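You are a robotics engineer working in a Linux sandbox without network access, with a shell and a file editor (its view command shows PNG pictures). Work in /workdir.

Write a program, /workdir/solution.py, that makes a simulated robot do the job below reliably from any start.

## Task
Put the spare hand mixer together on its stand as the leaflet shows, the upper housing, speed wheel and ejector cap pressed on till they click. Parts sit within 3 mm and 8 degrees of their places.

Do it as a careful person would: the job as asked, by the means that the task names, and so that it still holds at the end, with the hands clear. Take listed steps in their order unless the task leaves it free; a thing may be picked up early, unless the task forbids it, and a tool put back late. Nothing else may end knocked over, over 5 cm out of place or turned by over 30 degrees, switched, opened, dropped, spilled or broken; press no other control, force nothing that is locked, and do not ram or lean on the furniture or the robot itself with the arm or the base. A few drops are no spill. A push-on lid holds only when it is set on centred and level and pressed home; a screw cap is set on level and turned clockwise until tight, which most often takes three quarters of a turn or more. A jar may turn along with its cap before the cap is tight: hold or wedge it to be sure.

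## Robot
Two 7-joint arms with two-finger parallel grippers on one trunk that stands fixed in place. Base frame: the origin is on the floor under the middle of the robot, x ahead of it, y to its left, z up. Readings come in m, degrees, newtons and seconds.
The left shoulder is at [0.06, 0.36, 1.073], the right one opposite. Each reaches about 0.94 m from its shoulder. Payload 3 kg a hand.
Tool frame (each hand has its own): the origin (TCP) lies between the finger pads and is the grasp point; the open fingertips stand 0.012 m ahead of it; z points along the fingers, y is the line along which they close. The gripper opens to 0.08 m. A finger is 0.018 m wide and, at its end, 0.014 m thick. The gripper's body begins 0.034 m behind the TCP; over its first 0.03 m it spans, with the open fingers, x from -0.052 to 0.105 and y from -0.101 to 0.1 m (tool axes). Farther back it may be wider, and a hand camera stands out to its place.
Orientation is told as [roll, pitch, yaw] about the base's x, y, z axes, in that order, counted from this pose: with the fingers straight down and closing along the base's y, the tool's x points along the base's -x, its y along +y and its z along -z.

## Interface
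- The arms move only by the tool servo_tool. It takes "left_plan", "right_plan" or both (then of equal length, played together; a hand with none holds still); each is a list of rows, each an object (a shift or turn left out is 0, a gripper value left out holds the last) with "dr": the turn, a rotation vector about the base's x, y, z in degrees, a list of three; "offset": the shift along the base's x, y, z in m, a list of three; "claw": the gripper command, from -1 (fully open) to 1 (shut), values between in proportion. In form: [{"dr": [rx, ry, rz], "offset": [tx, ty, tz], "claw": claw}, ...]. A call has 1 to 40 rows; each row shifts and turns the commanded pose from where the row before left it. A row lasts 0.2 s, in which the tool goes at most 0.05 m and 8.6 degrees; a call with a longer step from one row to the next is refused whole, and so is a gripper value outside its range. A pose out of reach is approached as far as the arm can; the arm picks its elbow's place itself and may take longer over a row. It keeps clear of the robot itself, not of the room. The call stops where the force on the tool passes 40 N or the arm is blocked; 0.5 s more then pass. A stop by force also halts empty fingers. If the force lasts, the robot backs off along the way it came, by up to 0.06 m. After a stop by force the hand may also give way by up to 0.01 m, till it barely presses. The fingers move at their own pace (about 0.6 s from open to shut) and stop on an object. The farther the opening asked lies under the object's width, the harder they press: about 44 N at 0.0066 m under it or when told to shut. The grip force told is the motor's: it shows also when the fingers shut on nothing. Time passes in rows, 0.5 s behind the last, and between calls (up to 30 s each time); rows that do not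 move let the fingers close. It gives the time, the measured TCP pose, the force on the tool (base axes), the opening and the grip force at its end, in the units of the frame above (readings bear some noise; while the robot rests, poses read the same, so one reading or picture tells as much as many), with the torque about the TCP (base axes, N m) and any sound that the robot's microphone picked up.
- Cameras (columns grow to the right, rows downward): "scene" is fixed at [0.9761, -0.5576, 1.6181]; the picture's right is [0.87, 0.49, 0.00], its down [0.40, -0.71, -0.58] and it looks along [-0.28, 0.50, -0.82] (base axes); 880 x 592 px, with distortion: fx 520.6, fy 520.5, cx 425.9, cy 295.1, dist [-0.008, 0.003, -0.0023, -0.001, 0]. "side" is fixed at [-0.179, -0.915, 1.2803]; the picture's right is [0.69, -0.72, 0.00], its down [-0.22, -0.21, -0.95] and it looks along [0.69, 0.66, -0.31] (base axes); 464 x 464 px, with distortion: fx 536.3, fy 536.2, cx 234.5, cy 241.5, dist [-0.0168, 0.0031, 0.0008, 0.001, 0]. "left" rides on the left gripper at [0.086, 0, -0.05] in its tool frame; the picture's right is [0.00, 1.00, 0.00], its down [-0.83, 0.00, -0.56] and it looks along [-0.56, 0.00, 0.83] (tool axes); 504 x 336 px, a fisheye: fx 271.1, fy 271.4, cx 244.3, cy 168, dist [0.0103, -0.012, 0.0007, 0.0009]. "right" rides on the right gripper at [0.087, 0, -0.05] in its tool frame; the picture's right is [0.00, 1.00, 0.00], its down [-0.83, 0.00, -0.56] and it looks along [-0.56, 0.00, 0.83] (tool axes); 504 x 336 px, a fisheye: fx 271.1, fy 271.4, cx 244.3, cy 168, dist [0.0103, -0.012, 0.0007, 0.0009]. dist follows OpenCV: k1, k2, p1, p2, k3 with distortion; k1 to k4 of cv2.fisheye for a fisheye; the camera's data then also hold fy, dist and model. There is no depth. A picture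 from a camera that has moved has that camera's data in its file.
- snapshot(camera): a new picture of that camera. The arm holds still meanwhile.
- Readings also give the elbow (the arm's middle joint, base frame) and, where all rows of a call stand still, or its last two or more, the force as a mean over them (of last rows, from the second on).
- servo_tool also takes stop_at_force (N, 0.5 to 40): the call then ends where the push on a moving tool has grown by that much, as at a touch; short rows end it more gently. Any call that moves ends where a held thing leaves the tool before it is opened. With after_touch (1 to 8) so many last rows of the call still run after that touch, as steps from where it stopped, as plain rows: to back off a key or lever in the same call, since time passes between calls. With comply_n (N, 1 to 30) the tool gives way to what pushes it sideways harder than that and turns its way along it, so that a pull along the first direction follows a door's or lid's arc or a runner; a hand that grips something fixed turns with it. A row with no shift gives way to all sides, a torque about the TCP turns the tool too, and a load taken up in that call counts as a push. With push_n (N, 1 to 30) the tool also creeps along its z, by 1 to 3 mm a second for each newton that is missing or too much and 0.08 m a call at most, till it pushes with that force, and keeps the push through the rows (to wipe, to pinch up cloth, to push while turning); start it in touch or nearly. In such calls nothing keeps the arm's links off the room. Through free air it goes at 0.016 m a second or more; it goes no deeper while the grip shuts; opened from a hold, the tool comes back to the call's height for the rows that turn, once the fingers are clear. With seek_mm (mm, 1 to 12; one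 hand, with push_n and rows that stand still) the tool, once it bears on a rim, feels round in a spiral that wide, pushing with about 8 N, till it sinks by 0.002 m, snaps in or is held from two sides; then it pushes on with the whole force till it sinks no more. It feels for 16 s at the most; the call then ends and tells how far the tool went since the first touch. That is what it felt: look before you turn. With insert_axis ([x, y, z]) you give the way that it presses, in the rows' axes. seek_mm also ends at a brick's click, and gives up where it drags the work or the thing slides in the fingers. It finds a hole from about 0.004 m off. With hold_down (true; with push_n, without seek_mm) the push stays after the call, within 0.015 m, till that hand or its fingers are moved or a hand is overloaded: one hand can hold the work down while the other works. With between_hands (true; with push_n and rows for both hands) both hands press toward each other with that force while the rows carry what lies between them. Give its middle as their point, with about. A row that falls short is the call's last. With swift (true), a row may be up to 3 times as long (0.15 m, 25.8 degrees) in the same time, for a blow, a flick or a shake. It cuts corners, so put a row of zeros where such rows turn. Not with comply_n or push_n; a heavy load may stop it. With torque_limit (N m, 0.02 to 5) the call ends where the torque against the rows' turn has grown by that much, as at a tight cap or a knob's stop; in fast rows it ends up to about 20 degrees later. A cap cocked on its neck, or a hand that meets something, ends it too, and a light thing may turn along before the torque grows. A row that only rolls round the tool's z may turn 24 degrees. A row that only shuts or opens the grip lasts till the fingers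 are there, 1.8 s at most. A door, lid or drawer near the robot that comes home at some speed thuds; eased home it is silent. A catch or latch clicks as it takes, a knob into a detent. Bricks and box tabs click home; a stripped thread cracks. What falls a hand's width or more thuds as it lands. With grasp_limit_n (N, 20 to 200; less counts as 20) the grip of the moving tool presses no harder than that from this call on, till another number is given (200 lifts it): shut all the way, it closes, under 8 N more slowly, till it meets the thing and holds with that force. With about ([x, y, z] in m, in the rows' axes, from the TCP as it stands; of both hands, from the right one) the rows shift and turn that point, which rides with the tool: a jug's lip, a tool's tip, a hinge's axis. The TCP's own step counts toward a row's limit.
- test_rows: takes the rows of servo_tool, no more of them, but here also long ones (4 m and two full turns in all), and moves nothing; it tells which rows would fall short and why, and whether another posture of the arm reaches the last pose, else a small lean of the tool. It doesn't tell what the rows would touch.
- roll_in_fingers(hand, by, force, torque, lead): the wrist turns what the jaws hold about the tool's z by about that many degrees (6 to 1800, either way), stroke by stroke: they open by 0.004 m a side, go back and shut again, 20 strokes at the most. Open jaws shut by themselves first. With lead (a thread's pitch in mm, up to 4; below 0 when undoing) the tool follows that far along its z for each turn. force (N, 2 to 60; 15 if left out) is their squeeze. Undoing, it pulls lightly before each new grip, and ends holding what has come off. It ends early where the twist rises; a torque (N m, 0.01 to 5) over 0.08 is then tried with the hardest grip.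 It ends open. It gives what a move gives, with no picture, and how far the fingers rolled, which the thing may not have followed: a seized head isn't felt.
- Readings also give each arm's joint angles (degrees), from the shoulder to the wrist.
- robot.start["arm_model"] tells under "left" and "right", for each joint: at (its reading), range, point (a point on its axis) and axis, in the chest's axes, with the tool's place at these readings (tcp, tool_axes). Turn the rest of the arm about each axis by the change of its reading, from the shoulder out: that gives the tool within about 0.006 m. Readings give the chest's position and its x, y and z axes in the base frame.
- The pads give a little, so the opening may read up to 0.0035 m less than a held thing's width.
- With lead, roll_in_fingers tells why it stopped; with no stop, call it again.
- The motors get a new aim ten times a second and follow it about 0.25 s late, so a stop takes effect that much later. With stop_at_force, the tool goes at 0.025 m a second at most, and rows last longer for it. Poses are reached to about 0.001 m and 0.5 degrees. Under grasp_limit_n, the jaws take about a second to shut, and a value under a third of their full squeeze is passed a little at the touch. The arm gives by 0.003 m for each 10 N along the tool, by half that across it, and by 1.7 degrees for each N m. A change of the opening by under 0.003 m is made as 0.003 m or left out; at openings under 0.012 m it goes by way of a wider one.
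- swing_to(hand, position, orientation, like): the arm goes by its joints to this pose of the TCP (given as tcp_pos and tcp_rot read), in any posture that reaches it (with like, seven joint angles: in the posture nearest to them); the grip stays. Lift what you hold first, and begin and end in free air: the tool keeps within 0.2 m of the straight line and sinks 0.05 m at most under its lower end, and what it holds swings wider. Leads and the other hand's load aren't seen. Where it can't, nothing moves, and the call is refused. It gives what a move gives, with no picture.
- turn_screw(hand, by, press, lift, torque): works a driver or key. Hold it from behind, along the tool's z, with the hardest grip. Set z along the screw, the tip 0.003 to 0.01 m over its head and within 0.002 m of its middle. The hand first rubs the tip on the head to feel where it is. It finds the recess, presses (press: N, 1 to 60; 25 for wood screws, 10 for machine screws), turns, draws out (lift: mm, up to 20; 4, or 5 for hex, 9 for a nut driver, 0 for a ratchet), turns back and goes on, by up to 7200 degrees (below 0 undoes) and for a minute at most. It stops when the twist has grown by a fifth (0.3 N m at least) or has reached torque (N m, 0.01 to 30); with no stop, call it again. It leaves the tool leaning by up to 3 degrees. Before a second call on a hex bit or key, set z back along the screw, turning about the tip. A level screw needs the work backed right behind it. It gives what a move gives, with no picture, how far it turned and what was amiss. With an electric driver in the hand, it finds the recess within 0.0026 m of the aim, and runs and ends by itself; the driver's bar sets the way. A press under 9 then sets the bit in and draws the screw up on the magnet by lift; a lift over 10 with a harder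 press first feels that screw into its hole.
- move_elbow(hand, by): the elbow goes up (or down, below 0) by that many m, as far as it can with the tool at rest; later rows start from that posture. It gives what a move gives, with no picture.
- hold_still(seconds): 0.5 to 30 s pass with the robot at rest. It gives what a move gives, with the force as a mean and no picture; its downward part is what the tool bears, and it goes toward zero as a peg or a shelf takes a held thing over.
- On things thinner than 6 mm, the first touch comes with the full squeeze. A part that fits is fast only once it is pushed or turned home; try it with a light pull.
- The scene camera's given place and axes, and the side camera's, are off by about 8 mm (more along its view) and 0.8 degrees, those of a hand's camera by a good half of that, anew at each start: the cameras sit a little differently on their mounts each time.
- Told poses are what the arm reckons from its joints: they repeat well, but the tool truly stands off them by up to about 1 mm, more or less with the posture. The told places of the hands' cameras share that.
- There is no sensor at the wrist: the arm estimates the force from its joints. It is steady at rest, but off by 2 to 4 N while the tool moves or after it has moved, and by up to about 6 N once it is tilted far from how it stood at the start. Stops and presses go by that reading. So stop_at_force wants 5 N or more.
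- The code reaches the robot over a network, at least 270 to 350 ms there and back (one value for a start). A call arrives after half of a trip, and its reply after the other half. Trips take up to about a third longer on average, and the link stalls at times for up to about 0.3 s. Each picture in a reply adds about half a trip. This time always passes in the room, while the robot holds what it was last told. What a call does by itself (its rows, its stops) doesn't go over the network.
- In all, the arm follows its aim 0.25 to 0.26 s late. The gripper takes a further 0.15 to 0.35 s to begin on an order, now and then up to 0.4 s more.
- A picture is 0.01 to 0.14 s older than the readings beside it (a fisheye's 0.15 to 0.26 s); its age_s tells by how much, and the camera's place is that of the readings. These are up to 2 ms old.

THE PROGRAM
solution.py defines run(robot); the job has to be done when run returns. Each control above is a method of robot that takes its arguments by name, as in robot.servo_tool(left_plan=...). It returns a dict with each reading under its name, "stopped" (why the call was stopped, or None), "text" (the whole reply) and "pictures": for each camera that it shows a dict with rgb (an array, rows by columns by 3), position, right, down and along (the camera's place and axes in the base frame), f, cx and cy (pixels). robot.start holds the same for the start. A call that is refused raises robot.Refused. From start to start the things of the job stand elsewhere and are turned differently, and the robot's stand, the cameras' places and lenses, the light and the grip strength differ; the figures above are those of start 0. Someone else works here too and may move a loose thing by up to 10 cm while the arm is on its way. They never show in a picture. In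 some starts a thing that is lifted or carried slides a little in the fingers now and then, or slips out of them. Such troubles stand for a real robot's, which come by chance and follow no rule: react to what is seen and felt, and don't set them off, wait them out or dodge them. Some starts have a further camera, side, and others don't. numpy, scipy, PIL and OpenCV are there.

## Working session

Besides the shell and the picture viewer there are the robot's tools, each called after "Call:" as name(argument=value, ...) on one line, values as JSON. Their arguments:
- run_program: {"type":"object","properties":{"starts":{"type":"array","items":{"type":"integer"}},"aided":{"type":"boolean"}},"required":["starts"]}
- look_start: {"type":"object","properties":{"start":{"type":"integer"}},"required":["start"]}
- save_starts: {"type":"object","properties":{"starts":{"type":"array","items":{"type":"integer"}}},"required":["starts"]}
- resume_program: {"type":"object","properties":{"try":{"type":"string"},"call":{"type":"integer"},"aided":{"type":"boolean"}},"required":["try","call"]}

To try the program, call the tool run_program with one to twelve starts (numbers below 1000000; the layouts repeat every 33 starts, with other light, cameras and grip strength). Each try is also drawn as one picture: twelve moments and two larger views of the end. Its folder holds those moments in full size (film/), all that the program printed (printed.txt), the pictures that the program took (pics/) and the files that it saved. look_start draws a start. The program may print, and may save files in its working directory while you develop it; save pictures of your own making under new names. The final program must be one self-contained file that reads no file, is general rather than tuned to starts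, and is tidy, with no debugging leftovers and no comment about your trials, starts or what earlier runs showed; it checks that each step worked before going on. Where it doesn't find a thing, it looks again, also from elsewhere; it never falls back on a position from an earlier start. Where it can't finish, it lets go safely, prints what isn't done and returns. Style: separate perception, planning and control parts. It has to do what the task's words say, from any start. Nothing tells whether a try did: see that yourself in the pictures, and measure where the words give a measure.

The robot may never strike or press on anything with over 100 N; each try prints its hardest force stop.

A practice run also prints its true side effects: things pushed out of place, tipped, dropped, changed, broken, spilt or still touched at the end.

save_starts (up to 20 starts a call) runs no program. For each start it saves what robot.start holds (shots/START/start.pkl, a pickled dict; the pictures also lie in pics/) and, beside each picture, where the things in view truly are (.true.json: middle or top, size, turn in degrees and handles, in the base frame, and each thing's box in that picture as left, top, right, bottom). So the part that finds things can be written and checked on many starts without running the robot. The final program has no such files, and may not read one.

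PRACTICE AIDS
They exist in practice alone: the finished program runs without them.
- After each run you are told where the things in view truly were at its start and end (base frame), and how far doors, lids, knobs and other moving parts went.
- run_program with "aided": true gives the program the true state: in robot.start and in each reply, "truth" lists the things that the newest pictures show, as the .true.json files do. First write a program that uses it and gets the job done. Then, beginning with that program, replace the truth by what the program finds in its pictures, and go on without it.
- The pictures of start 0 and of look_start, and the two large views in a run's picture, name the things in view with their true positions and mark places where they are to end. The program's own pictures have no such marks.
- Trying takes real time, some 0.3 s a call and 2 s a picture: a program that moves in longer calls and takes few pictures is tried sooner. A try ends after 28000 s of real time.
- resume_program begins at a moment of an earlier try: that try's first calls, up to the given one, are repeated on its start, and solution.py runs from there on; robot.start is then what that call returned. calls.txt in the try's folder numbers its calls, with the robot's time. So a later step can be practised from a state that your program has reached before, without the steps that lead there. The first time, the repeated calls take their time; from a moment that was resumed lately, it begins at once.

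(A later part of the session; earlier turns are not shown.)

View /workdir/view/t2.png

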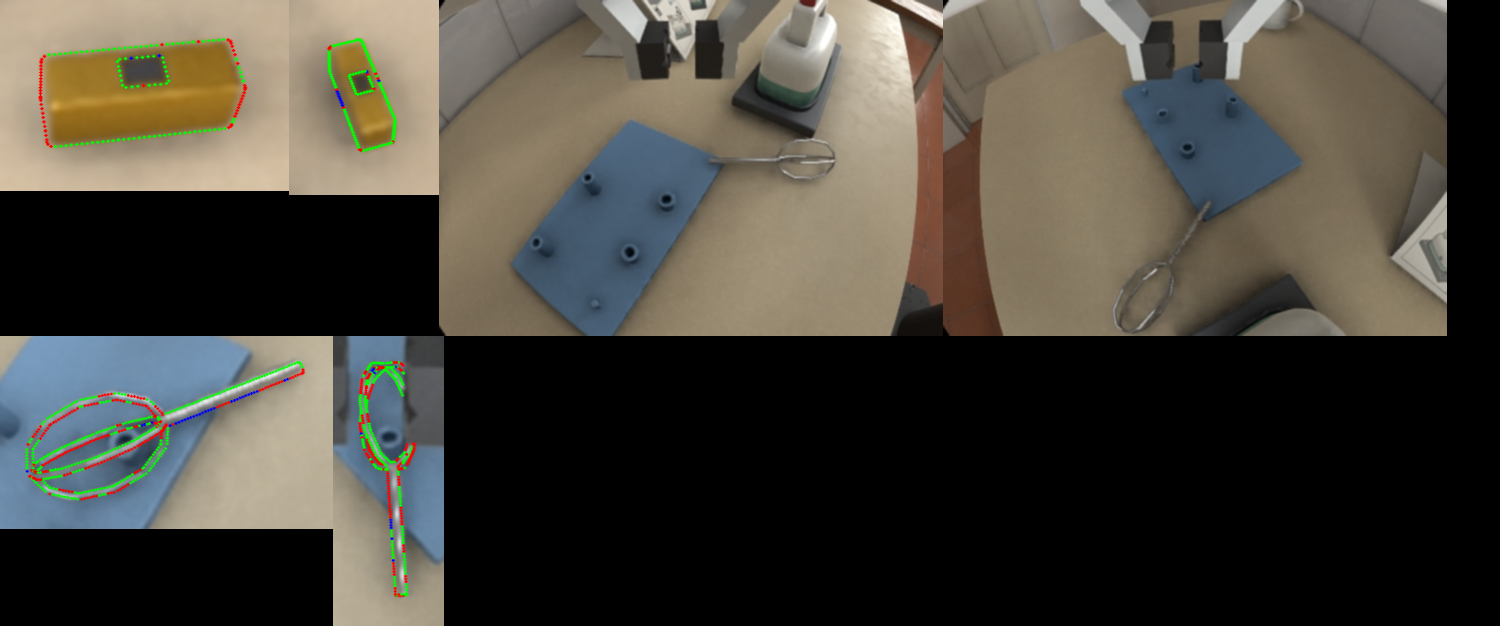

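```bash
cd /workdir; wc -l src/*.py exp/tail.py; cat mk; cat src/a_geometry.py src/b_mesh.py
```

```text
   95 src/a_geometry.py
  158 src/b_mesh.py
  199 src/c_shapes.py
  184 src/d_view.py
  135 src/e_fit.py
  124 src/f_find.py
  108 src/g_bench.py
  286 src/h_plan.py
  172 src/i_control.py
  229 src/j_job.py
   62 exp/tail.py
 1752 total
#!/bin/bash
cd /workdir; (cat src/*.py exp/tail.py; echo "RESUME='$1'") > solution.py; python -m py_compile solution.py
"""Assembles the spare hand mixer on its stand, in the order of the leaflet.

Lengths are in mm and angles in degrees; poses are 4 x 4 matrices in the robot's base frame.
The file has five parts: geometry, part models, perception, planning and control.
"""
from functools import cached_property
from typing import NamedTuple

import cv2
import numpy as np
from numpy.lib.stride_tricks import sliding_window_view
from scipy import ndimage
from scipy.spatial.transform import Rotation

# ======================================================================================
# Geometry
# ======================================================================================

UP = np.array([0.0, 0.0, 1.0])
FINGERS_DOWN = np.diag([-1.0, 1.0, -1.0, 1.0])


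def shift(x=0.0, y=0.0, z=0.0):
    pose = np.eye(4)
    pose[:3, 3] = x, y, z
    return pose


def turn(x=0.0, y=0.0, z=0.0):
    """The pose of a rotation vector."""
    pose = np.eye(4)
    pose[:3, :3] = Rotation.from_rotvec([x, y, z], degrees=True).as_matrix()
    return pose


def pointing(x, y, z, yaw=0.0, tilt=0.0):
    """A tool pose: fingers down, tilted about their closing line so that the camera sinks, then turned."""
    return shift(x, y, z) @ turn(z=yaw) @ turn(y=-tilt) @ FINGERS_DOWN


def inverse(pose):
    result = np.eye(4)
    result[:3, :3] = pose[:3, :3].T
    result[:3, 3] = -pose[:3, :3].T @ pose[:3, 3]
    return result


def apply(pose, points):
    return np.asarray(points, float) @ pose[:3, :3].T + pose[:3, 3]


def unit(vectors):
    vectors = np.asarray(vectors, float)
    return vectors / np.maximum(np.linalg.norm(vectors, axis=-1, keepdims=True), 1e-12)


def wrap(angle, period=360.0):
    return (angle + period / 2) % period - period / 2


def rotation_vector(matrix):
    return Rotation.from_matrix(matrix[:3, :3]).as_rotvec(degrees=True)


def heading(pose):
    return np.degrees(np.arctan2(pose[1, 0], pose[0, 0]))


def upright(pose, z):
    """The pose stood straight, at the height z."""
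    return shift(*pose[:2, 3], z) @ turn(z=heading(pose))


def angle_between(a, b):
    return np.degrees(np.arccos(np.clip(unit(a) @ unit(b), -1, 1)))


def lean(pose):
    return angle_between(pose[:3, 2], UP)


def distance(a, b):
    return np.linalg.norm(a[:3, 3] - b[:3, 3])


def nudged(pose, step):
    """The pose shifted by step[:3] and turned about its origin by step[3:], in the parent's axes."""
    result = turn(*step[3:]) @ pose
    result[:3, 3] = pose[:3, 3] + step[:3]
    return result


def difference(pose, reference):
    """The step that nudges the reference onto the pose."""
    return np.r_[pose[:3, 3] - reference[:3, 3], rotation_vector(pose[:3, :3] @ reference[:3, :3].T)]


# ======================================================================================
# Part models
# ======================================================================================


def circle(radius, z, count=20):
    angle = np.arange(count) * 2 * np.pi / count
    return np.c_[radius * np.cos(angle), radius * np.sin(angle), np.full(count, z)]


def rectangle(length, width, z, corner=0.0):
    a, b = length / 2, width / 2
    if corner == 0:
        return np.array([[a, b, z], [-a, b, z], [-a, -b, z], [a, -b, z]], float)
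    points = []
    for quarter, (sx, sy) in enumerate([(1, 1), (-1, 1), (-1, -1), (1, -1)]):
        for angle in np.radians(90 * quarter + np.array([0, 45, 90])):
            points.append([sx * (a - corner) + corner * np.cos(angle),
                           sy * (b - corner) + corner * np.sin(angle), z])
    return np.array(points)


def oval(a, b, z, power=4.0, count=48):
    """A superellipse with half axes a and b."""
    angle = np.arange(count) * 2 * np.pi / count
    c, s = np.cos(angle), np.sin(angle)
    radius = (np.abs(c) ** power + np.abs(s) ** power) ** (-1 / power)
    return np.c_[a * radius * c, b * radius * s, np.full(count, z)]


def thinned(points, cell):
    """The first of the points in each cell of a grid."""
    return points[np.unique(np.round(points / cell), axis=0, return_index=True)[1]]


class Shape:
    """A surface of quadrilaterals, with points along the edges that a camera may see."""

    SHARP = np.cos(np.radians(50))

    def __init__(self, spacing=1.5):
        self.spacing = spacing
        self.quads = np.zeros((0, 4, 3))
        self.samples = np.zeros((0, 14))    # point, tangent, both faces' normals, crease and rim weight
        self.solids = []                    # the corners of each piece

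    def loft(self, rings, at=np.eye(4), caps=(True, True), crease=1.0, rim=1.0):
        """Adds the skin over anticlockwise rings, listed up the outside and down the inside."""
        rings = apply(at, np.array(rings))
        after = np.roll(rings, -1, axis=1)
        quads = np.stack([rings[:-1], after[:-1], after[1:], rings[1:]], axis=2)
        normals = unit(np.cross(quads[:, :, 2] - quads[:, :, 0], quads[:, :, 3] - quads[:, :, 1]))
        axis = np.tile(at[:3, 2], (1, rings.shape[1], 1))
        below = np.concatenate([-axis if caps[0] else normals[:1], normals])
        above = np.concatenate([normals, axis if caps[1] else normals[-1:]])
        self.add_edges(rings, after, below, above, crease, rim)
        self.add_edges(rings[:-1], rings[1:], np.roll(normals, 1, axis=1), normals, crease, rim)
        faces = [self.quads, quads.reshape(-1, 4, 3)]
        for ring, capped in zip((rings[0][::-1], rings[-1]), caps):
            if capped:
                faces.append(np.array([ring[[i, i + 1, -i - 2, -i - 1]] for i in range(len(ring) // 2 - 1)]))
        self.quads = np.concatenate(faces)
        self.solids.append(rings.reshape(-1, 3))
        return self

    def lathe(self, profile, at=np.eye(4), count=20, **options):
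        return self.loft([circle(radius, z, count) for radius, z in profile], at, **options)

    def box(self, length, width, low, high, at=np.eye(4), fillet=0.0, **options):
        if fillet == 0:
            return self.loft([rectangle(length, width, z) for z in (low, high)], at, **options)
        steps = [(1.0, 0.0), (0.293, 0.293), (0.0, 1.0)]
        levels = [(inset, low + rise * fillet) for inset, rise in steps]
        levels += [(inset, high - rise * fillet) for inset, rise in steps[::-1]]
        return self.loft([rectangle(length - 2 * fillet * inset, width - 2 * fillet * inset, z,
                                    fillet * (1.01 - inset)) for inset, z in levels], at, **options)

    def outline(self, ring, at=np.eye(4), weight=1.0):
        """Adds a closed line that is drawn on a face whose normal is the z axis of at."""
        ring = apply(at, ring)
        normal = np.tile(at[:3, 2], (len(ring), 1))
        self.add_edges(ring, np.roll(ring, -1, axis=0), normal, normal, weight, 0.0, drawn=True)
        return self

    def line(self, start, end, normal, weight=1.0):
        """Adds a straight line that is drawn on a face with this normal."""
        start, end, normal = (np.array(v, float) for v in (start, end, normal))
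        self.add_edges(start, end, normal, normal, weight, 0.0, drawn=True)
        return self

    def add_edges(self, starts, ends, left, right, crease, rim, drawn=False):
        starts, ends, left, right = (v.reshape(-1, 3) for v in (starts, ends, left, right))
        sharp = drawn | (np.sum(left * right, axis=1) < self.SHARP)
        counts = np.maximum(1, np.round(np.linalg.norm(ends - starts, axis=1) / self.spacing)).astype(int)
        edge = np.repeat(np.arange(len(counts)), counts)
        along = (np.arange(len(edge)) - np.repeat(np.cumsum(counts) - counts, counts) + 0.5) / counts[edge]
        span = (ends - starts)[edge]
        share = np.minimum(1, np.linalg.norm(span, axis=1) / counts[edge] / self.spacing)
        self.samples = np.concatenate([self.samples, np.c_[
            starts[edge] + along[:, None] * span, unit(span), left[edge], right[edge],
            crease * sharp[edge] * share, rim * share]])

    @cached_property
    def cloud(self):
        """Points on the surface: close together along the edges, wider apart on the faces."""
        points = [self.samples[:, :3], *self.solids]
        for a, b, c, d in self.quads:
            u, v = (np.linspace(0, 1, int(np.linalg.norm(side) / self.spacing / 3) + 2)[1:-1] for side in (b - a, d - a))
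            near, far = a + np.outer(u, b - a), d + np.outer(u, c - d)
            points.append((near + v[:, None, None] * (far - near)).reshape(-1, 3))
        points = np.concatenate(points)
        return thinned(points[np.argsort(-points[:, 2])], 2.5)

    @cached_property
    def bounds(self):
        corners = np.concatenate(self.solids)
        return np.array([corners.min(axis=0), corners.max(axis=0)])

    @cached_property
    def middle(self):
        return self.bounds.mean(axis=0)

    @cached_property
    def radius(self):
        return np.linalg.norm(self.cloud - self.middle, axis=1).max()

    def spans(self, point):
        """Tells whether the point lies over or under this shape."""
        return bool(np.all((point[:2] > self.bounds[0, :2]) & (point[:2] < self.bounds[1, :2])))

    def edges_seen_from(self, eye):
        """Points, tangents, weights and outward directions (zero at creases) of edges that face the eye."""
        point, tangent, left, right = (self.samples[:, i:i + 3] for i in (0, 3, 6, 9))
        a, b = (np.sum(normal * (eye - point), axis=1) > 0 for normal in (left, right))
        weight = np.where(a != b, self.samples[:, 13], self.samples[:, 12] * a)
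        keep = weight > 0
        return point[keep], tangent[keep], weight[keep], ((left + right) * (a != b)[:, None])[keep]

    def hides(self, eye, points, slack=0.6):
        """Tells for each point whether this shape lies between it and the eye."""
        reach = np.linalg.norm(points - eye, axis=1)
        rays = ((points - eye) / reach[:, None]).astype(np.float32)
        if not np.any(np.linalg.norm(np.cross(rays, self.middle - eye), axis=1) < self.radius):
            return np.zeros(len(points), bool)
        quads = self.quads - eye
        normal = np.cross(quads[:, 2] - quads[:, 0], quads[:, 3] - quads[:, 1])
        height = np.sum(normal * quads.mean(axis=1), axis=1)
        quads, normal, height = quads[height < 0], normal[height < 0], height[height < 0]
        sides = np.cross(quads, np.roll(quads, -1, axis=1)).astype(np.float32)
        inside = rays @ sides[:, 0].T <= 0
        for side in (1, 2, 3):
            inside &= rays @ sides[:, side].T <= 0
        ray, face = np.nonzero(inside)
        slope = np.sum(rays[ray] * normal[face], axis=1)
        hit = (slope < 0) & (height[face] > slope * (reach[ray] - slack))
        return np.bincount(ray[hit], minlength=len(points)) > 0
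```

```bash
cd /workdir; cat src/c_shapes.py
```

```text
# Each shape stands on its origin. The mixer's front, where the beaters go in, is toward -x.

def stand_shape():
    shape = Shape(2.5).box(256, 112, 1, 20, fillet=2.5, crease=0)
    shape.loft([oval(95, 44, 20), oval(97, 46, 28), oval(95, 44, 28), oval(93, 42, 20)],
               shift(-16), caps=(False, False))
    for y in (-28, 28):
        at = shift(102, y)
        shape.lathe([(9, 20), (9, 45.6), (5.4, 45.6), (3.5, 43.6), (3.5, 20)], at, caps=(False, False))
        shape.outline(circle(3.5, 43.6), at).outline(circle(9, 20), at)
    return shape


def board_shape():
    shape = Shape(2.5).box(220, 130, 0, 7.5, fillet=1, crease=0)
    for x in (-70, 10):
        shape.lathe([(7, 7.5), (7, 33.3)], shift(x, 35.5)).outline(circle(7, 7.5), shift(x, 35.5))
    for x in (-25, 35):
        shape.lathe([(7, 7.5), (7, 18)], shift(x, -40), crease=0, rim=0)
    return shape


def lower_housing_shape():
    wall = [(89.5, 38.5, 0), (92.3, 41.2, 3), (92.3, 41.2, 27.6), (88.6, 37.7, 27.9), (88.6, 37.7, 31.5),
            (87.9, 36.5, 33.8), (86, 34.9, 33.8), (86, 34.9, 26), (89, 38, 24), (89, 38, 4)]
    shape = Shape(2.0).loft([oval(*level) for level in wall], caps=(True, False))
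    for y in (-17.5, 17.5):
        shape.lathe([(7.9, 4), (7.9, 16.8), (4.3, 16.8), (4.3, 4)], shift(-50, y), caps=(False, False))
    for x, y, length, width, top in ((0, 0, 33.4, 51.4, 14.7), (74, 0, 19.2, 33.4, 15.6),
                                     (33.5, -19.5, 19.4, 21.4, 14.7), (33.5, 19.5, 19.4, 21.4, 14.7)):
        flaps = [(4, 4), (0, top), (3.4, top), (6.4, 4)]
        shape.loft([rectangle(length - less, width - less, z) for less, z in flaps], shift(x, y),
                   caps=(False, False), crease=0.5, rim=0.5)
    return shape


def upper_housing_shape():
    dome = [(0, 0, 0), (0.3, 0.4, 20), (2.6, 3.2, 34), (10.3, 9.5, 44), (22, 17, 48.5)]
    shape = Shape(2.0).loft([oval(92.2 - a, 41.2 - b, z, 4.15) for a, b, z in dome])

    def side(inset, y):
        bend = [[47 + (18.5 - inset) * np.cos(a), 74.9 + (18.5 - inset) * np.sin(a), y]
                for a in np.radians([20, 37, 55, 72, 90])]
        front, top, under = inset - 70, 93.4 - inset, 71 + inset
        return np.array([[66.5 - inset, under, y], *bend, [front + 3.6, top, y], [front, top - 3.6, y],
                         [front, under + 1, y], [front + 1, under, y]])

    shape.loft([side(3.6, -12.9), side(0, -9.3), side(0, 9.3), side(3.6, 12.9)], turn(x=90), crease=0)
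    for length, foot, head in ((26.5, -56.75, -56.75), (24, 59, 53.5)):
        shape.loft([rectangle(length, 25.8, z, 6) + [x, 0, 0] for x, z in ((foot, 45.5), (head, 75))], crease=0)
    for x, radius, top in ((-56, 3.9, 102.7), (-20, 2.85, 101.8)):
        shape.lathe([(radius, 93.4), (radius, top - 1), (radius - 1, top)], shift(x), crease=3, rim=3)
        shape.outline(circle(radius, 93.4), shift(x), weight=3)
    return shape


def motor_shape():
    shape, axis = Shape(1.5).box(26, 44, 0, 36, fillet=2.5, crease=0), shift(z=18) @ turn(y=90)
    for x in (-18.1, 18.1):
        shape.box(9.7, 32.2, 13.3, 32.7, shift(x), fillet=3.8, crease=0)
    for radius, start, end in ((2.4, -66.3, -23), (6.8, 25, 39.7), (2.2, 39.7, 58), (16.2, 58, 59.6)):
        shape.lathe([(radius, start), (radius, end)], axis)
    for angle in range(0, 180, 30):
        shape.box(32.4, 1, 48, 58, axis @ turn(z=angle), crease=0, rim=0)
    return shape


def wheel_shape():
    return Shape(1.0).lathe([(4, 0), (4, 12), (14.4, 12), (14.4, 19.6), (6.5, 19.6), (6.5, 31), (4, 31),
                             (4, 41.8), (2.2, 43.6)], count=24)


def brush_shape():
    shape = Shape(1.0).box(12, 14, 0, 36, fillet=1, crease=0)
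    for side in (-90, 90):
        shape.outline(rectangle(6.2, 8.4, 7), shift(z=17.7) @ turn(x=side))
    return shape


def switch_shape():
    return Shape(1.0).box(12, 26, 0, 33.6, crease=0.3).box(6, 7.8, 33.6, 38.8).outline(rectangle(6, 7.8, 33.6))


def yoke_shape():
    shape = Shape(1.0).box(18, 56, 0, 8.3).lathe([(3.45, 8), (3.45, 22.2), (1.7, 24)])
    for y in (-17.5, 17.5):
        shape.outline(circle(4.8, 0), shift(0, y, 8.3)).outline(circle(4.8, 0), shift(y=y) @ turn(x=180))
    return shape


def spring_shape():
    return Shape(0.7).lathe([(6.3, 0), (6.5, 0.8), (6.5, 15), (6.3, 15.8)], crease=0)


def cap_shape():
    shape = Shape(0.8).lathe([(8.9, 0), (8.9, 14.3), (7.8, 15.3), (5.75, 16.5), (2.9, 17.6)], crease=0)
    return shape.outline(circle(4.6, 0), turn(x=180), weight=3)


def speed_wheel_shape():
    shape = Shape(0.8).lathe([(10.6, 0), (10.6, 12), (9, 13.5)], crease=0)
    return shape.outline(circle(4, 0), turn(x=180), weight=3)


def beater_shape():
    shape = Shape(1.5).lathe([(3, 0), (3, 74)], count=12, crease=2, rim=2)
    loop = np.array([[21.3 * np.sin(a), 0, 106 - 34.3 * np.cos(a)] for a in np.radians(np.arange(0, 361, 30))])
    for quarter in (turn(), turn(z=90)):
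        for start, end in zip(loop, loop[1:]):
            run = end - start
            at = quarter @ shift(*start) @ turn(y=np.degrees(np.arctan2(run[0], run[2])))
            shape.lathe([(1.5, 0), (1.5, np.linalg.norm(run))], at, count=6, caps=(False, False), crease=0, rim=0.5)
    return shape


def finger_shape():
    """A finger in the tool frame, with its pad's face at y = 0; only the pad's outline is looked for."""
    shape = Shape(0.7).loft([rectangle(16, 14, z) for z in (-5.4, 9.45)], shift(y=7), crease=0, rim=0)
    shape.loft([rectangle(21, 14, -34) + [0, 20, 0], rectangle(18, 7, -5.7) + [0, 11.5, 0]], crease=0, rim=0)
    for x in (-8.6, 8.6):
        face = [np.sign(x), 0, 0]
        shape.line([x, 1.2, 9.75], [x, 8.5, 9.75], face).line([x, 9.35, -4.7], [x, 9.3, 8.75], face)
        shape.line([-x, 1, -5.7], [-x, 7.05, -5.7], face).line([0.85 * x, 8.1, -5.7], [-0.85 * x, 8.05, -5.7], face)
    return shape


def leaflet_shape():
    return Shape(5.0).loft([rectangle(420, 3, 0), rectangle(420, 3, 257) + [0, 149, 0]])


# Colours are ranges of log(red / green), log(blue / green) and log(brightness), less those of the table top.
GREEN = ((-0.90, -0.25), (-0.10, 0.20), (-2.5, 0.4))
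LIGHT_BLUE = ((-0.50, -0.25), (0.30, 0.48), (-0.7, 0.3))
DARK_BLUE = ((-0.90, -0.20), (0.47, 1.00), (-2.0, 0.1))
RED = ((0.38, 1.40), (-0.20, 0.25), (-2.0, 0.3))
COPPER = ((0.29, 0.90), (-1.80, -0.20), (-1.8, 0.5))
BRASS = ((0.09, 0.34), (-1.80, -0.30), (-1.8, 0.6))
YELLOW = ((-0.10, 0.12), (-1.00, -0.20), (-1.5, 0.5))
GREY = ((-0.22, -0.01), (0.07, 0.33), (-1.6, -0.15))
BLACK = ((-0.15, 0.12), (-0.08, 0.28), (-2.8, -0.75))
WHITE = ((-0.14, -0.02), (0.05, 0.23), (-0.4, 0.9))
STEEL = ((-0.27, -0.02), (0.04, 0.31), (-1.8, 0.9))


class Kind:
    """A kind of thing and how to know it. Its first colour is the one that it is searched by."""

    def __init__(self, name, shape, colours, period=360, twin=None, flips=False):
        self.name, self.shape, self.colours = name, shape, colours
        self.flips = flips      # whether it has nearly the same outline upside down
        self.period = period    # the turn about z after which it is the same; 0 if it is round
        self.spins = [turn(z=angle) for angle in range(0, 360, period or 15)]
        self.look_alikes = [np.eye(4)]
        if twin:                # a turn about its middle after which it has nearly the same outline
            self.look_alikes.append(shift(*shape.middle) @ turn(z=twin) @ shift(*-shape.middle))

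    def offset(self, pose, reference):
        """How far apart two poses are, in mm and in degrees, where turns that change nothing do not count."""
        local = inverse(reference) @ pose
        twist = wrap(heading(local), self.period) if self.period else 0.0
        return np.linalg.norm(apply(local, self.shape.middle) - self.shape.middle), np.hypot(lean(local), twist)

    def alike(self, pose, reference):
        far, angle = self.offset(pose, reference)
        return far < 0.2 * self.shape.radius and angle < 300 / self.shape.radius


LEAFLET = Kind("leaflet", leaflet_shape(), [WHITE])
BOARD = Kind("drying board", board_shape(), [LIGHT_BLUE], twin=180)
STAND = Kind("stand", stand_shape(), [GREY, BLACK], twin=180)
LOWER = Kind("lower housing", lower_housing_shape(), [GREEN], twin=180)
MOTOR = Kind("motor", motor_shape(), [COPPER, GREY, WHITE, BLACK], twin=180, flips=True)
WHEEL = Kind("worm wheel", wheel_shape(), [YELLOW], 0, flips=True)
BRUSH = Kind("brush holder", brush_shape(), [BRASS], 180, twin=90)
SWITCH = Kind("speed switch", switch_shape(), [BLACK, RED], 180, twin=90, flips=True)
YOKE = Kind("ejector yoke", yoke_shape(), [DARK_BLUE], 180)
SPRING = Kind("ejector spring", spring_shape(), [STEEL], 0)
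UPPER = Kind("upper housing", upper_housing_shape(), [WHITE, GREY], twin=180)
CAP = Kind("ejector cap", cap_shape(), [RED], 0, flips=True)
DIAL = Kind("speed wheel", speed_wheel_shape(), [GREY, BLACK], 0, flips=True)
BEATER = Kind("beater", beater_shape(), [STEEL], 90)
FINGER = Kind("finger", finger_shape(), [BLACK])

BOARD_WARE = (BEATER, WHEEL, SPRING)
BOARD_TOP = 8.0
BOARD_SOCKETS = [(-70, 35.5, BOARD_TOP), (10, 35.5, BOARD_TOP)]

TABLE_HEIGHT = 740.0                            # a first guess, which the survey corrects
WORK_AREA = np.array([[545, -680], [1060, 480]])

# How far a pose may be off: along and about x, y and z of its frame.
RESTING = (20, 20, 0.1, 0.1, 0.1, 20)
LEANING = (20, 20, 0.1, 1, 1, 20)
SETTLED = (2, 2, 0.1, 0.05, 0.05, 2)
GRIPPED = (1.5, 0.3, 0.3, 0.3, 0.5, 0.5)
SLID = (5, 0.5, 5, 1, 8, 1)
TUMBLED = (5, 5, 5, 15, 15, 15)
```

```bash
cd /workdir; cat src/d_view.py src/e_fit.py
```

```text
class Body:
    """A thing with a pose and a belief about it, in the base frame or on a carrier: a hand or another body."""

    def __init__(self, kind, pose, carrier=None, spread=RESTING):
        self.kind, self.pose, self.carrier = kind, pose, carrier
        self.height = None      # of its origin in its frame, if it is known to stand upright there
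        self.believe(spread)

    def stand_at(self, height):
        self.height = height
        self.pose = self.resting_pose()
        return self

    def resting_pose(self):
        return self.pose if self.height is None else upright(self.pose, self.height)

    def believe(self, spread):
        self.prior, self.spread = self.pose, np.array(spread, float)
        return self

    @property
    def held(self):
        return isinstance(self.carrier, str)

    def frame(self, tools=None):
        if isinstance(self.carrier, Body):
            return self.carrier.placed(tools)
        return np.eye(4) if self.carrier is None else tools[self.carrier]

    def placed(self, tools=None):
        return self.frame(tools) @ self.pose

    def centre(self, tools=None):
        return apply(self.placed(tools), self.kind.shape.middle)


# ======================================================================================
# Perception
# ======================================================================================

GAMMA = 1.6
MARGIN = 64     # the widest search in a picture, in pixels


def camera_pose(picture):
    pose = shift(*1000 * np.array(picture["position"]))
    pose[:3, :3] = Rotation.from_matrix(np.array([picture[k] for k in ("right", "down", "along")]).T).as_matrix()
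    return pose


def sample(image, pixels):
    """The image's values at a two-dimensional array of pixels."""
    pixels = pixels.astype(np.float32)
    return cv2.remap(image, pixels[..., 0], pixels[..., 1], cv2.INTER_LINEAR, borderMode=cv2.BORDER_REPLICATE)


class Camera(Body):
    """A camera's place on its hand or in the room, and the tint that the table top has in its pictures."""

    def __init__(self, picture, hand=None, tool=np.eye(4)):
        self.told = inverse(tool) @ camera_pose(picture)
        self.table_tint = None
        super().__init__(None, self.told, hand, (5, 5, 5, 0.5, 0.5, 0.5))


class View:
    """One picture, with its camera and the poses of both tools at the time."""

    def __init__(self, picture, camera, tools, opening=None):
        self.camera, self.tools = camera, dict(tools)
        self.size = np.array(picture["rgb"].shape[1::-1])
        self.focal = np.array([picture["f"], picture.get("fy", picture["f"])])
        self.centre = np.array([picture["cx"], picture["cy"]])
        self.fisheye = picture.get("model") == "fisheye"
        self.dist = np.array(picture.get("dist", [0.0] * 5), float)
        rgb = picture["rgb"].astype(np.float32)
        self.smooth = cv2.GaussianBlur(rgb, (0, 0), 0.7)
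        self.light = cv2.GaussianBlur((rgb / 255) ** GAMMA, (0, 0), 0.7)
        self.grain = max(0.8, float(np.percentile(np.linalg.norm(np.diff(self.smooth, axis=1), axis=2), 35)))
        self.fingers, self.masks = [], {}
        if camera.carrier:
            self.tools[camera.carrier] = camera_pose(picture) @ inverse(camera.told)
            self.fingers = [Body(FINGER, turn(z=a) @ shift(y=opening / 2), camera.carrier) for a in (0, 180)]

    @property
    def pose(self):
        return self.camera.placed(self.tools)

    @property
    def eye(self):
        return self.pose[:3, 3]

    def project(self, points):
        local = apply(inverse(self.pose), points)
        flat, depth, k = local[..., :2], local[..., 2:], self.dist
        if self.fisheye:
            radius = np.maximum(np.linalg.norm(flat, axis=-1, keepdims=True), 1e-9)
            angle = np.minimum(np.arctan2(radius, depth), 1.5)
            flat = flat / radius * angle * np.polyval([k[3], k[2], k[1], k[0], 1], angle ** 2)
        else:
            flat = np.clip(flat / np.maximum(depth, 1.0), -2, 2)
            square = np.sum(flat ** 2, axis=-1, keepdims=True)
            cross = 2 * flat[..., :1] * flat[..., 1:]
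            flat = (flat * np.polyval([k[4], k[1], k[0], 1], square)
                    + cross * k[[2, 3]] + (square + 2 * flat ** 2) * k[[3, 2]])
        return flat * self.focal + self.centre

    def rays(self, pixels):
        flat, k = (np.asarray(pixels, float) - self.centre) / self.focal, self.dist
        if self.fisheye:
            bent = np.maximum(np.linalg.norm(flat, axis=-1, keepdims=True), 1e-9)
            angle = bent
            for _ in range(3):
                angle = bent / np.polyval([k[3], k[2], k[1], k[0], 1], angle ** 2)
            local = np.concatenate([flat / bent * np.sin(angle), np.cos(angle)], axis=-1)
        else:
            flat = flat / np.polyval([k[4], k[1], k[0], 1], np.sum(flat ** 2, axis=-1, keepdims=True))
            local = unit(np.concatenate([flat, np.ones_like(flat[..., :1])], axis=-1))
        return local @ self.pose[:3, :3].T

    def on_level(self, pixels, z):
        """Where the rays through these pixels meet the height z."""
        rays = self.rays(pixels)
        return self.eye + rays * (z - self.eye[2]) / np.minimum(rays[..., 2:], -1e-3)

    def shows(self, pixels, border=3):
        inside = np.all((pixels >= border) & (pixels <= self.size - 1 - border), axis=-1)
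        return inside & (np.linalg.norm((pixels - self.centre) / self.focal, axis=-1) < 1.0)

    def scale(self, point):
        """Pixels for each mm at this point."""
        return self.focal[0] / np.linalg.norm(point - self.eye)

    def over_table(self, z):
        """The pixels whose rays meet the height z over the work area."""
        pixels = np.dstack(np.meshgrid(*map(np.arange, self.size)))
        points = self.on_level(pixels, z)[..., :2]
        return np.all((points > WORK_AREA[0]) & (points < WORK_AREA[1]), axis=2) & self.shows(pixels)

    def covered(self, bodies):
        """The pixels that these bodies take up."""
        mask = np.zeros(self.size[::-1], np.uint8)
        for body in bodies:
            pose = body.placed(self.tools)
            for solid in body.kind.shape.solids:
                cv2.fillConvexPoly(mask, cv2.convexHull(self.project(apply(pose, solid)).round().astype(np.int32)), 1)
        return mask

    @cached_property
    def ridges(self):
        """For each of eight directions, how surely each pixel lies on an edge across that direction."""
        dx, dy = (cv2.Sobel(self.smooth, cv2.CV_32F, *order) / (8 * self.grain) for order in ((1, 0), (0, 1)))
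        xx, xy, yy = (np.sum(a * b, axis=2) for a, b in ((dx, dx), (dx, dy), (dy, dy)))
        maps = []
        for angle in np.arange(8) * np.pi / 8:
            c, s = float(np.cos(angle)), float(np.sin(angle))
            square = np.maximum(c * c * xx + 2 * c * s * xy + s * s * yy, 0)
            crest = np.maximum(np.sqrt(square) - cv2.GaussianBlur(np.sqrt(square), (0, 0), 2.5), 0)
            value = crest ** 2 / (crest ** 2 + 2) * (square / (xx + yy + 1e-6)) ** 3
            maps.append(np.pad(cv2.GaussianBlur(value, (0, 0), 0.8), MARGIN))
        return np.array(maps)

    @cached_property
    def tints(self):
        """Each pixel's colour against that of the table top, which cancels the light and the camera's cast."""
        red, green, blue = np.moveaxis(np.log(self.smooth + 4), 2, 0)
        tints = np.dstack([red - green, blue - green, np.log(self.smooth.mean(axis=2) + 4)])
        if self.camera.table_tint is None:
            self.camera.table_tint = np.median(tints[self.over_table(TABLE_HEIGHT)], axis=0)
        table = self.camera.table_tint.copy()
        bare = np.all(np.abs(tints[..., :2] - table[:2]) < 0.03, axis=2)
        if bare.mean() > 0.03:
            table[2] = np.median(tints[bare, 2])
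        return tints - table

    def coloured(self, colours):
        """The pixels that have one of these colours."""
        key = tuple(colours)
        if key not in self.masks:
            ranges = [cv2.inRange(self.tints, *np.array(colour).T) for colour in colours]
            self.masks[key] = (np.max(ranges, axis=0) > 0).astype(np.float32)
        return self.masks[key]


class Edges:
    """The edges of a body that a view shows, and where the picture has them."""

    def __init__(self, view, body, others=(), most=3000):
        self.view, self.body = view, body
        pose, shape = body.placed(view.tools), body.kind.shape
        facing = shape.edges_seen_from(apply(inverse(pose), view.eye))
        points, tangents, weights, outward = (values[::len(values) // most + 1] for values in facing)
        keep = ~shape.hides(apply(inverse(pose), view.eye), points)
        whole = weights[keep].sum()
        keep &= view.shows(view.project(apply(pose, points)))
        for blocker in (*others, *view.fingers):
            if blocker is not body:
                back = inverse(blocker.placed(view.tools))
                keep[keep] = ~blocker.kind.shape.hides(apply(back, view.eye), apply(back @ pose, points[keep]))
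        self.points, self.in_sight = points[keep], weights[keep].sum() / (whole + 1e-9)
        world = apply(pose, self.points)
        self.pixels = view.project(world)
        run = view.project(world + 0.5 * tangents[keep] @ pose[:3, :3].T) - self.pixels
        self.weights = weights[keep] * np.minimum(1, np.linalg.norm(run, axis=1) * shape.spacing / 1.5)
        self.along = unit(run)
        self.across = self.along[:, ::-1] * [1, -1]
        out = view.project(world + 0.5 * outward[keep] @ pose[:3, :3].T) - self.pixels
        self.inward = -self.across * np.sign(np.sum(out * self.across, axis=1, keepdims=True))
        self.found, self.trust = np.zeros(len(world)), np.zeros(len(world))

    def mean(self, values):
        return np.tensordot(self.weights.astype(np.float32), values, 1) / (self.weights.sum() + 1e-3)

    def strengths(self, offsets):
        """How sharply the colour changes across each edge point, at these offsets in pixels."""
        ends = np.r_[offsets - 0.25, offsets[-1] + 0.25]
        line = self.pixels[:, None] + ends[None, :, None] * self.across[:, None]
        profile = sum(sample(self.view.light, line + k * self.along[:, None]) for k in (-1.2, 0, 1.2)) / 3
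        gain = 255 / GAMMA * (profile.mean(axis=1, keepdims=True) + 0.005) ** (1 / GAMMA - 1)
        return np.linalg.norm(np.diff(profile, axis=1) * gain, axis=2) * 2 / self.view.grain

    def match(self, reach):
        """Picks the likeliest picture edge within reach pixels of each point."""
        if len(self.points):
            offsets = np.arange(-np.ceil(reach) - 0.5, np.ceil(reach) + 0.75, 0.5)
            strength = self.strengths(offsets)
            before, middle, after = strength[:, :-2], strength[:, 1:-1], strength[:, 2:]
            crest = (middle >= before) & (middle > after)
            value = crest * middle ** 2 / (middle ** 2 + 25) * middle ** 0.25
            best = np.argmax(value * np.exp(-(offsets[1:-1] / reach) ** 2), axis=1)
            a, b, c, crest = (v[np.arange(len(best)), best] for v in (before, middle, after, crest))
            self.found = offsets[1:-1][best] + 0.25 * crest * (a - c) / np.minimum(a - 2 * b + c, -1e-6)
            self.trust = crest * b ** 2 / (b ** 2 + 25)
        return self

    def assume(self, pixel_shift):
        self.found, self.trust = self.across @ pixel_shift, np.ones(len(self.points))
        return self

    def scores(self, reach, by_colour=True):
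        """The evidence for the edges, and for the body's colour inside them, under each shift of the picture."""
        def windows(image, pixels, *layer):
            column, row = (np.round(pixels).astype(int) + MARGIN - reach).T
            return sliding_window_view(image, (2 * reach + 1,) * 2, axis=(-2, -1))[(*layer, row, column)]

        direction = np.round(np.arctan2(self.across[:, 1], self.across[:, 0]) / np.pi * 8).astype(int) % 8
        scores = self.mean(windows(self.view.ridges, self.pixels, direction))
        if by_colour:
            mask = np.pad(self.view.coloured(self.body.kind.colours), MARGIN)
            inside, outside = (self.mean(windows(mask, self.pixels + k * self.inward)) for k in (2, -2))
            scores = scores + 0.4 * inside - 0.2 * outside
        return scores

    def misses(self):
        """The distances in pixels to the matched edges, the points, and the distances' slopes by them."""
        world = apply(self.body.placed(self.view.tools), self.points)
        moved = self.view.project(world + np.r_[np.zeros((1, 3)), 0.1 * np.eye(3)][:, None])
        offset = np.sum((moved - self.pixels) * self.across, axis=2)
        return offset[0] - self.found, world, (offset[1:] - offset[0]).T / 0.1

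    def support(self):
        """The share of the edges that the picture confirms."""
        self.match(2)
        return float(self.mean(self.trust * np.exp(-(self.found / 1.2) ** 2)))

    def likeness(self):
        """From 0 to 1: how well the picture shows this body here, by its edges and its colours."""
        colours, rim = self.body.kind.colours, self.inward.any(axis=1)
        if self.weights.sum() < 5 or not rim.any():
            return 0.0
        if STEEL in colours:
            return self.support()
        inside, outside = (sample(self.view.coloured(colours), (self.pixels + k * self.inward)[None])[0]
                           for k in (2, -4))
        within = self.view.covered([self.body])
        beyond = rim & (sample(within, (self.pixels - 4 * self.inward)[None])[0] == 0)
        spill = outside[beyond].mean() if beyond.any() else 0.0
        return float(self.support() * min(1.0, self.mean(inside) / 0.6) * min(1.0, 1.3 - spill))


def pose_slopes(slopes, points, body, tools):
    """The slopes of picture distances by a shift and a turn of the body in its frame."""
    origin, axes = body.placed(tools)[:3, 3], body.frame(tools)[:3, :3]
    return np.c_[slopes @ axes, np.radians(np.cross(points - origin, slopes)) @ axes]


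def solve(matched, unknowns, tolerance=100.0):
    """Moves the unknown bodies and cameras so that the edges come to lie where they were found."""
    slot = {unknown: slice(6 * i, 6 * i + 6) for i, unknown in enumerate(unknowns)}
    firmness = np.concatenate([unknown.spread ** -2 for unknown in unknowns])
    for _ in range(3):
        normal = np.diag(firmness)
        pull = firmness * np.concatenate([difference(u.prior, u.pose) for u in unknowns])
        for edges in matched:
            miss, world, slopes = edges.misses()
            jacobian = np.zeros((len(miss), len(pull)))
            for unknown, sign in ((edges.body, 1), (edges.view.camera, -1)):
                if unknown in slot:
                    jacobian[:, slot[unknown]] = sign * pose_slopes(slopes, world, unknown, edges.view.tools)
            weight = edges.weights * edges.trust / (1 + (miss / tolerance) ** 2) ** 2
            normal += jacobian.T @ (jacobian * weight[:, None])
            pull -= jacobian.T @ (weight * miss)
        step = np.linalg.solve(normal, pull)
        for unknown in unknowns:
            unknown.pose = nudged(unknown.pose, step[slot[unknown]])


def fit(sightings, unknowns, others=(), reaches=(4, 3, 2, 2)):
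    """Matches and solves the (view, body) sightings in turn, each time within fewer pixels."""
    for reach in reaches:
        solve([Edges(view, body, others).match(reach) for view, body in sightings], unknowns, 0.35 * reach)


def peak(scores):
    """The shift at which a square of scores is highest, and that score."""
    row, column = np.unravel_index(np.argmax(scores), scores.shape)
    return np.array([column, row]) - len(scores) // 2, scores[row, column]
```

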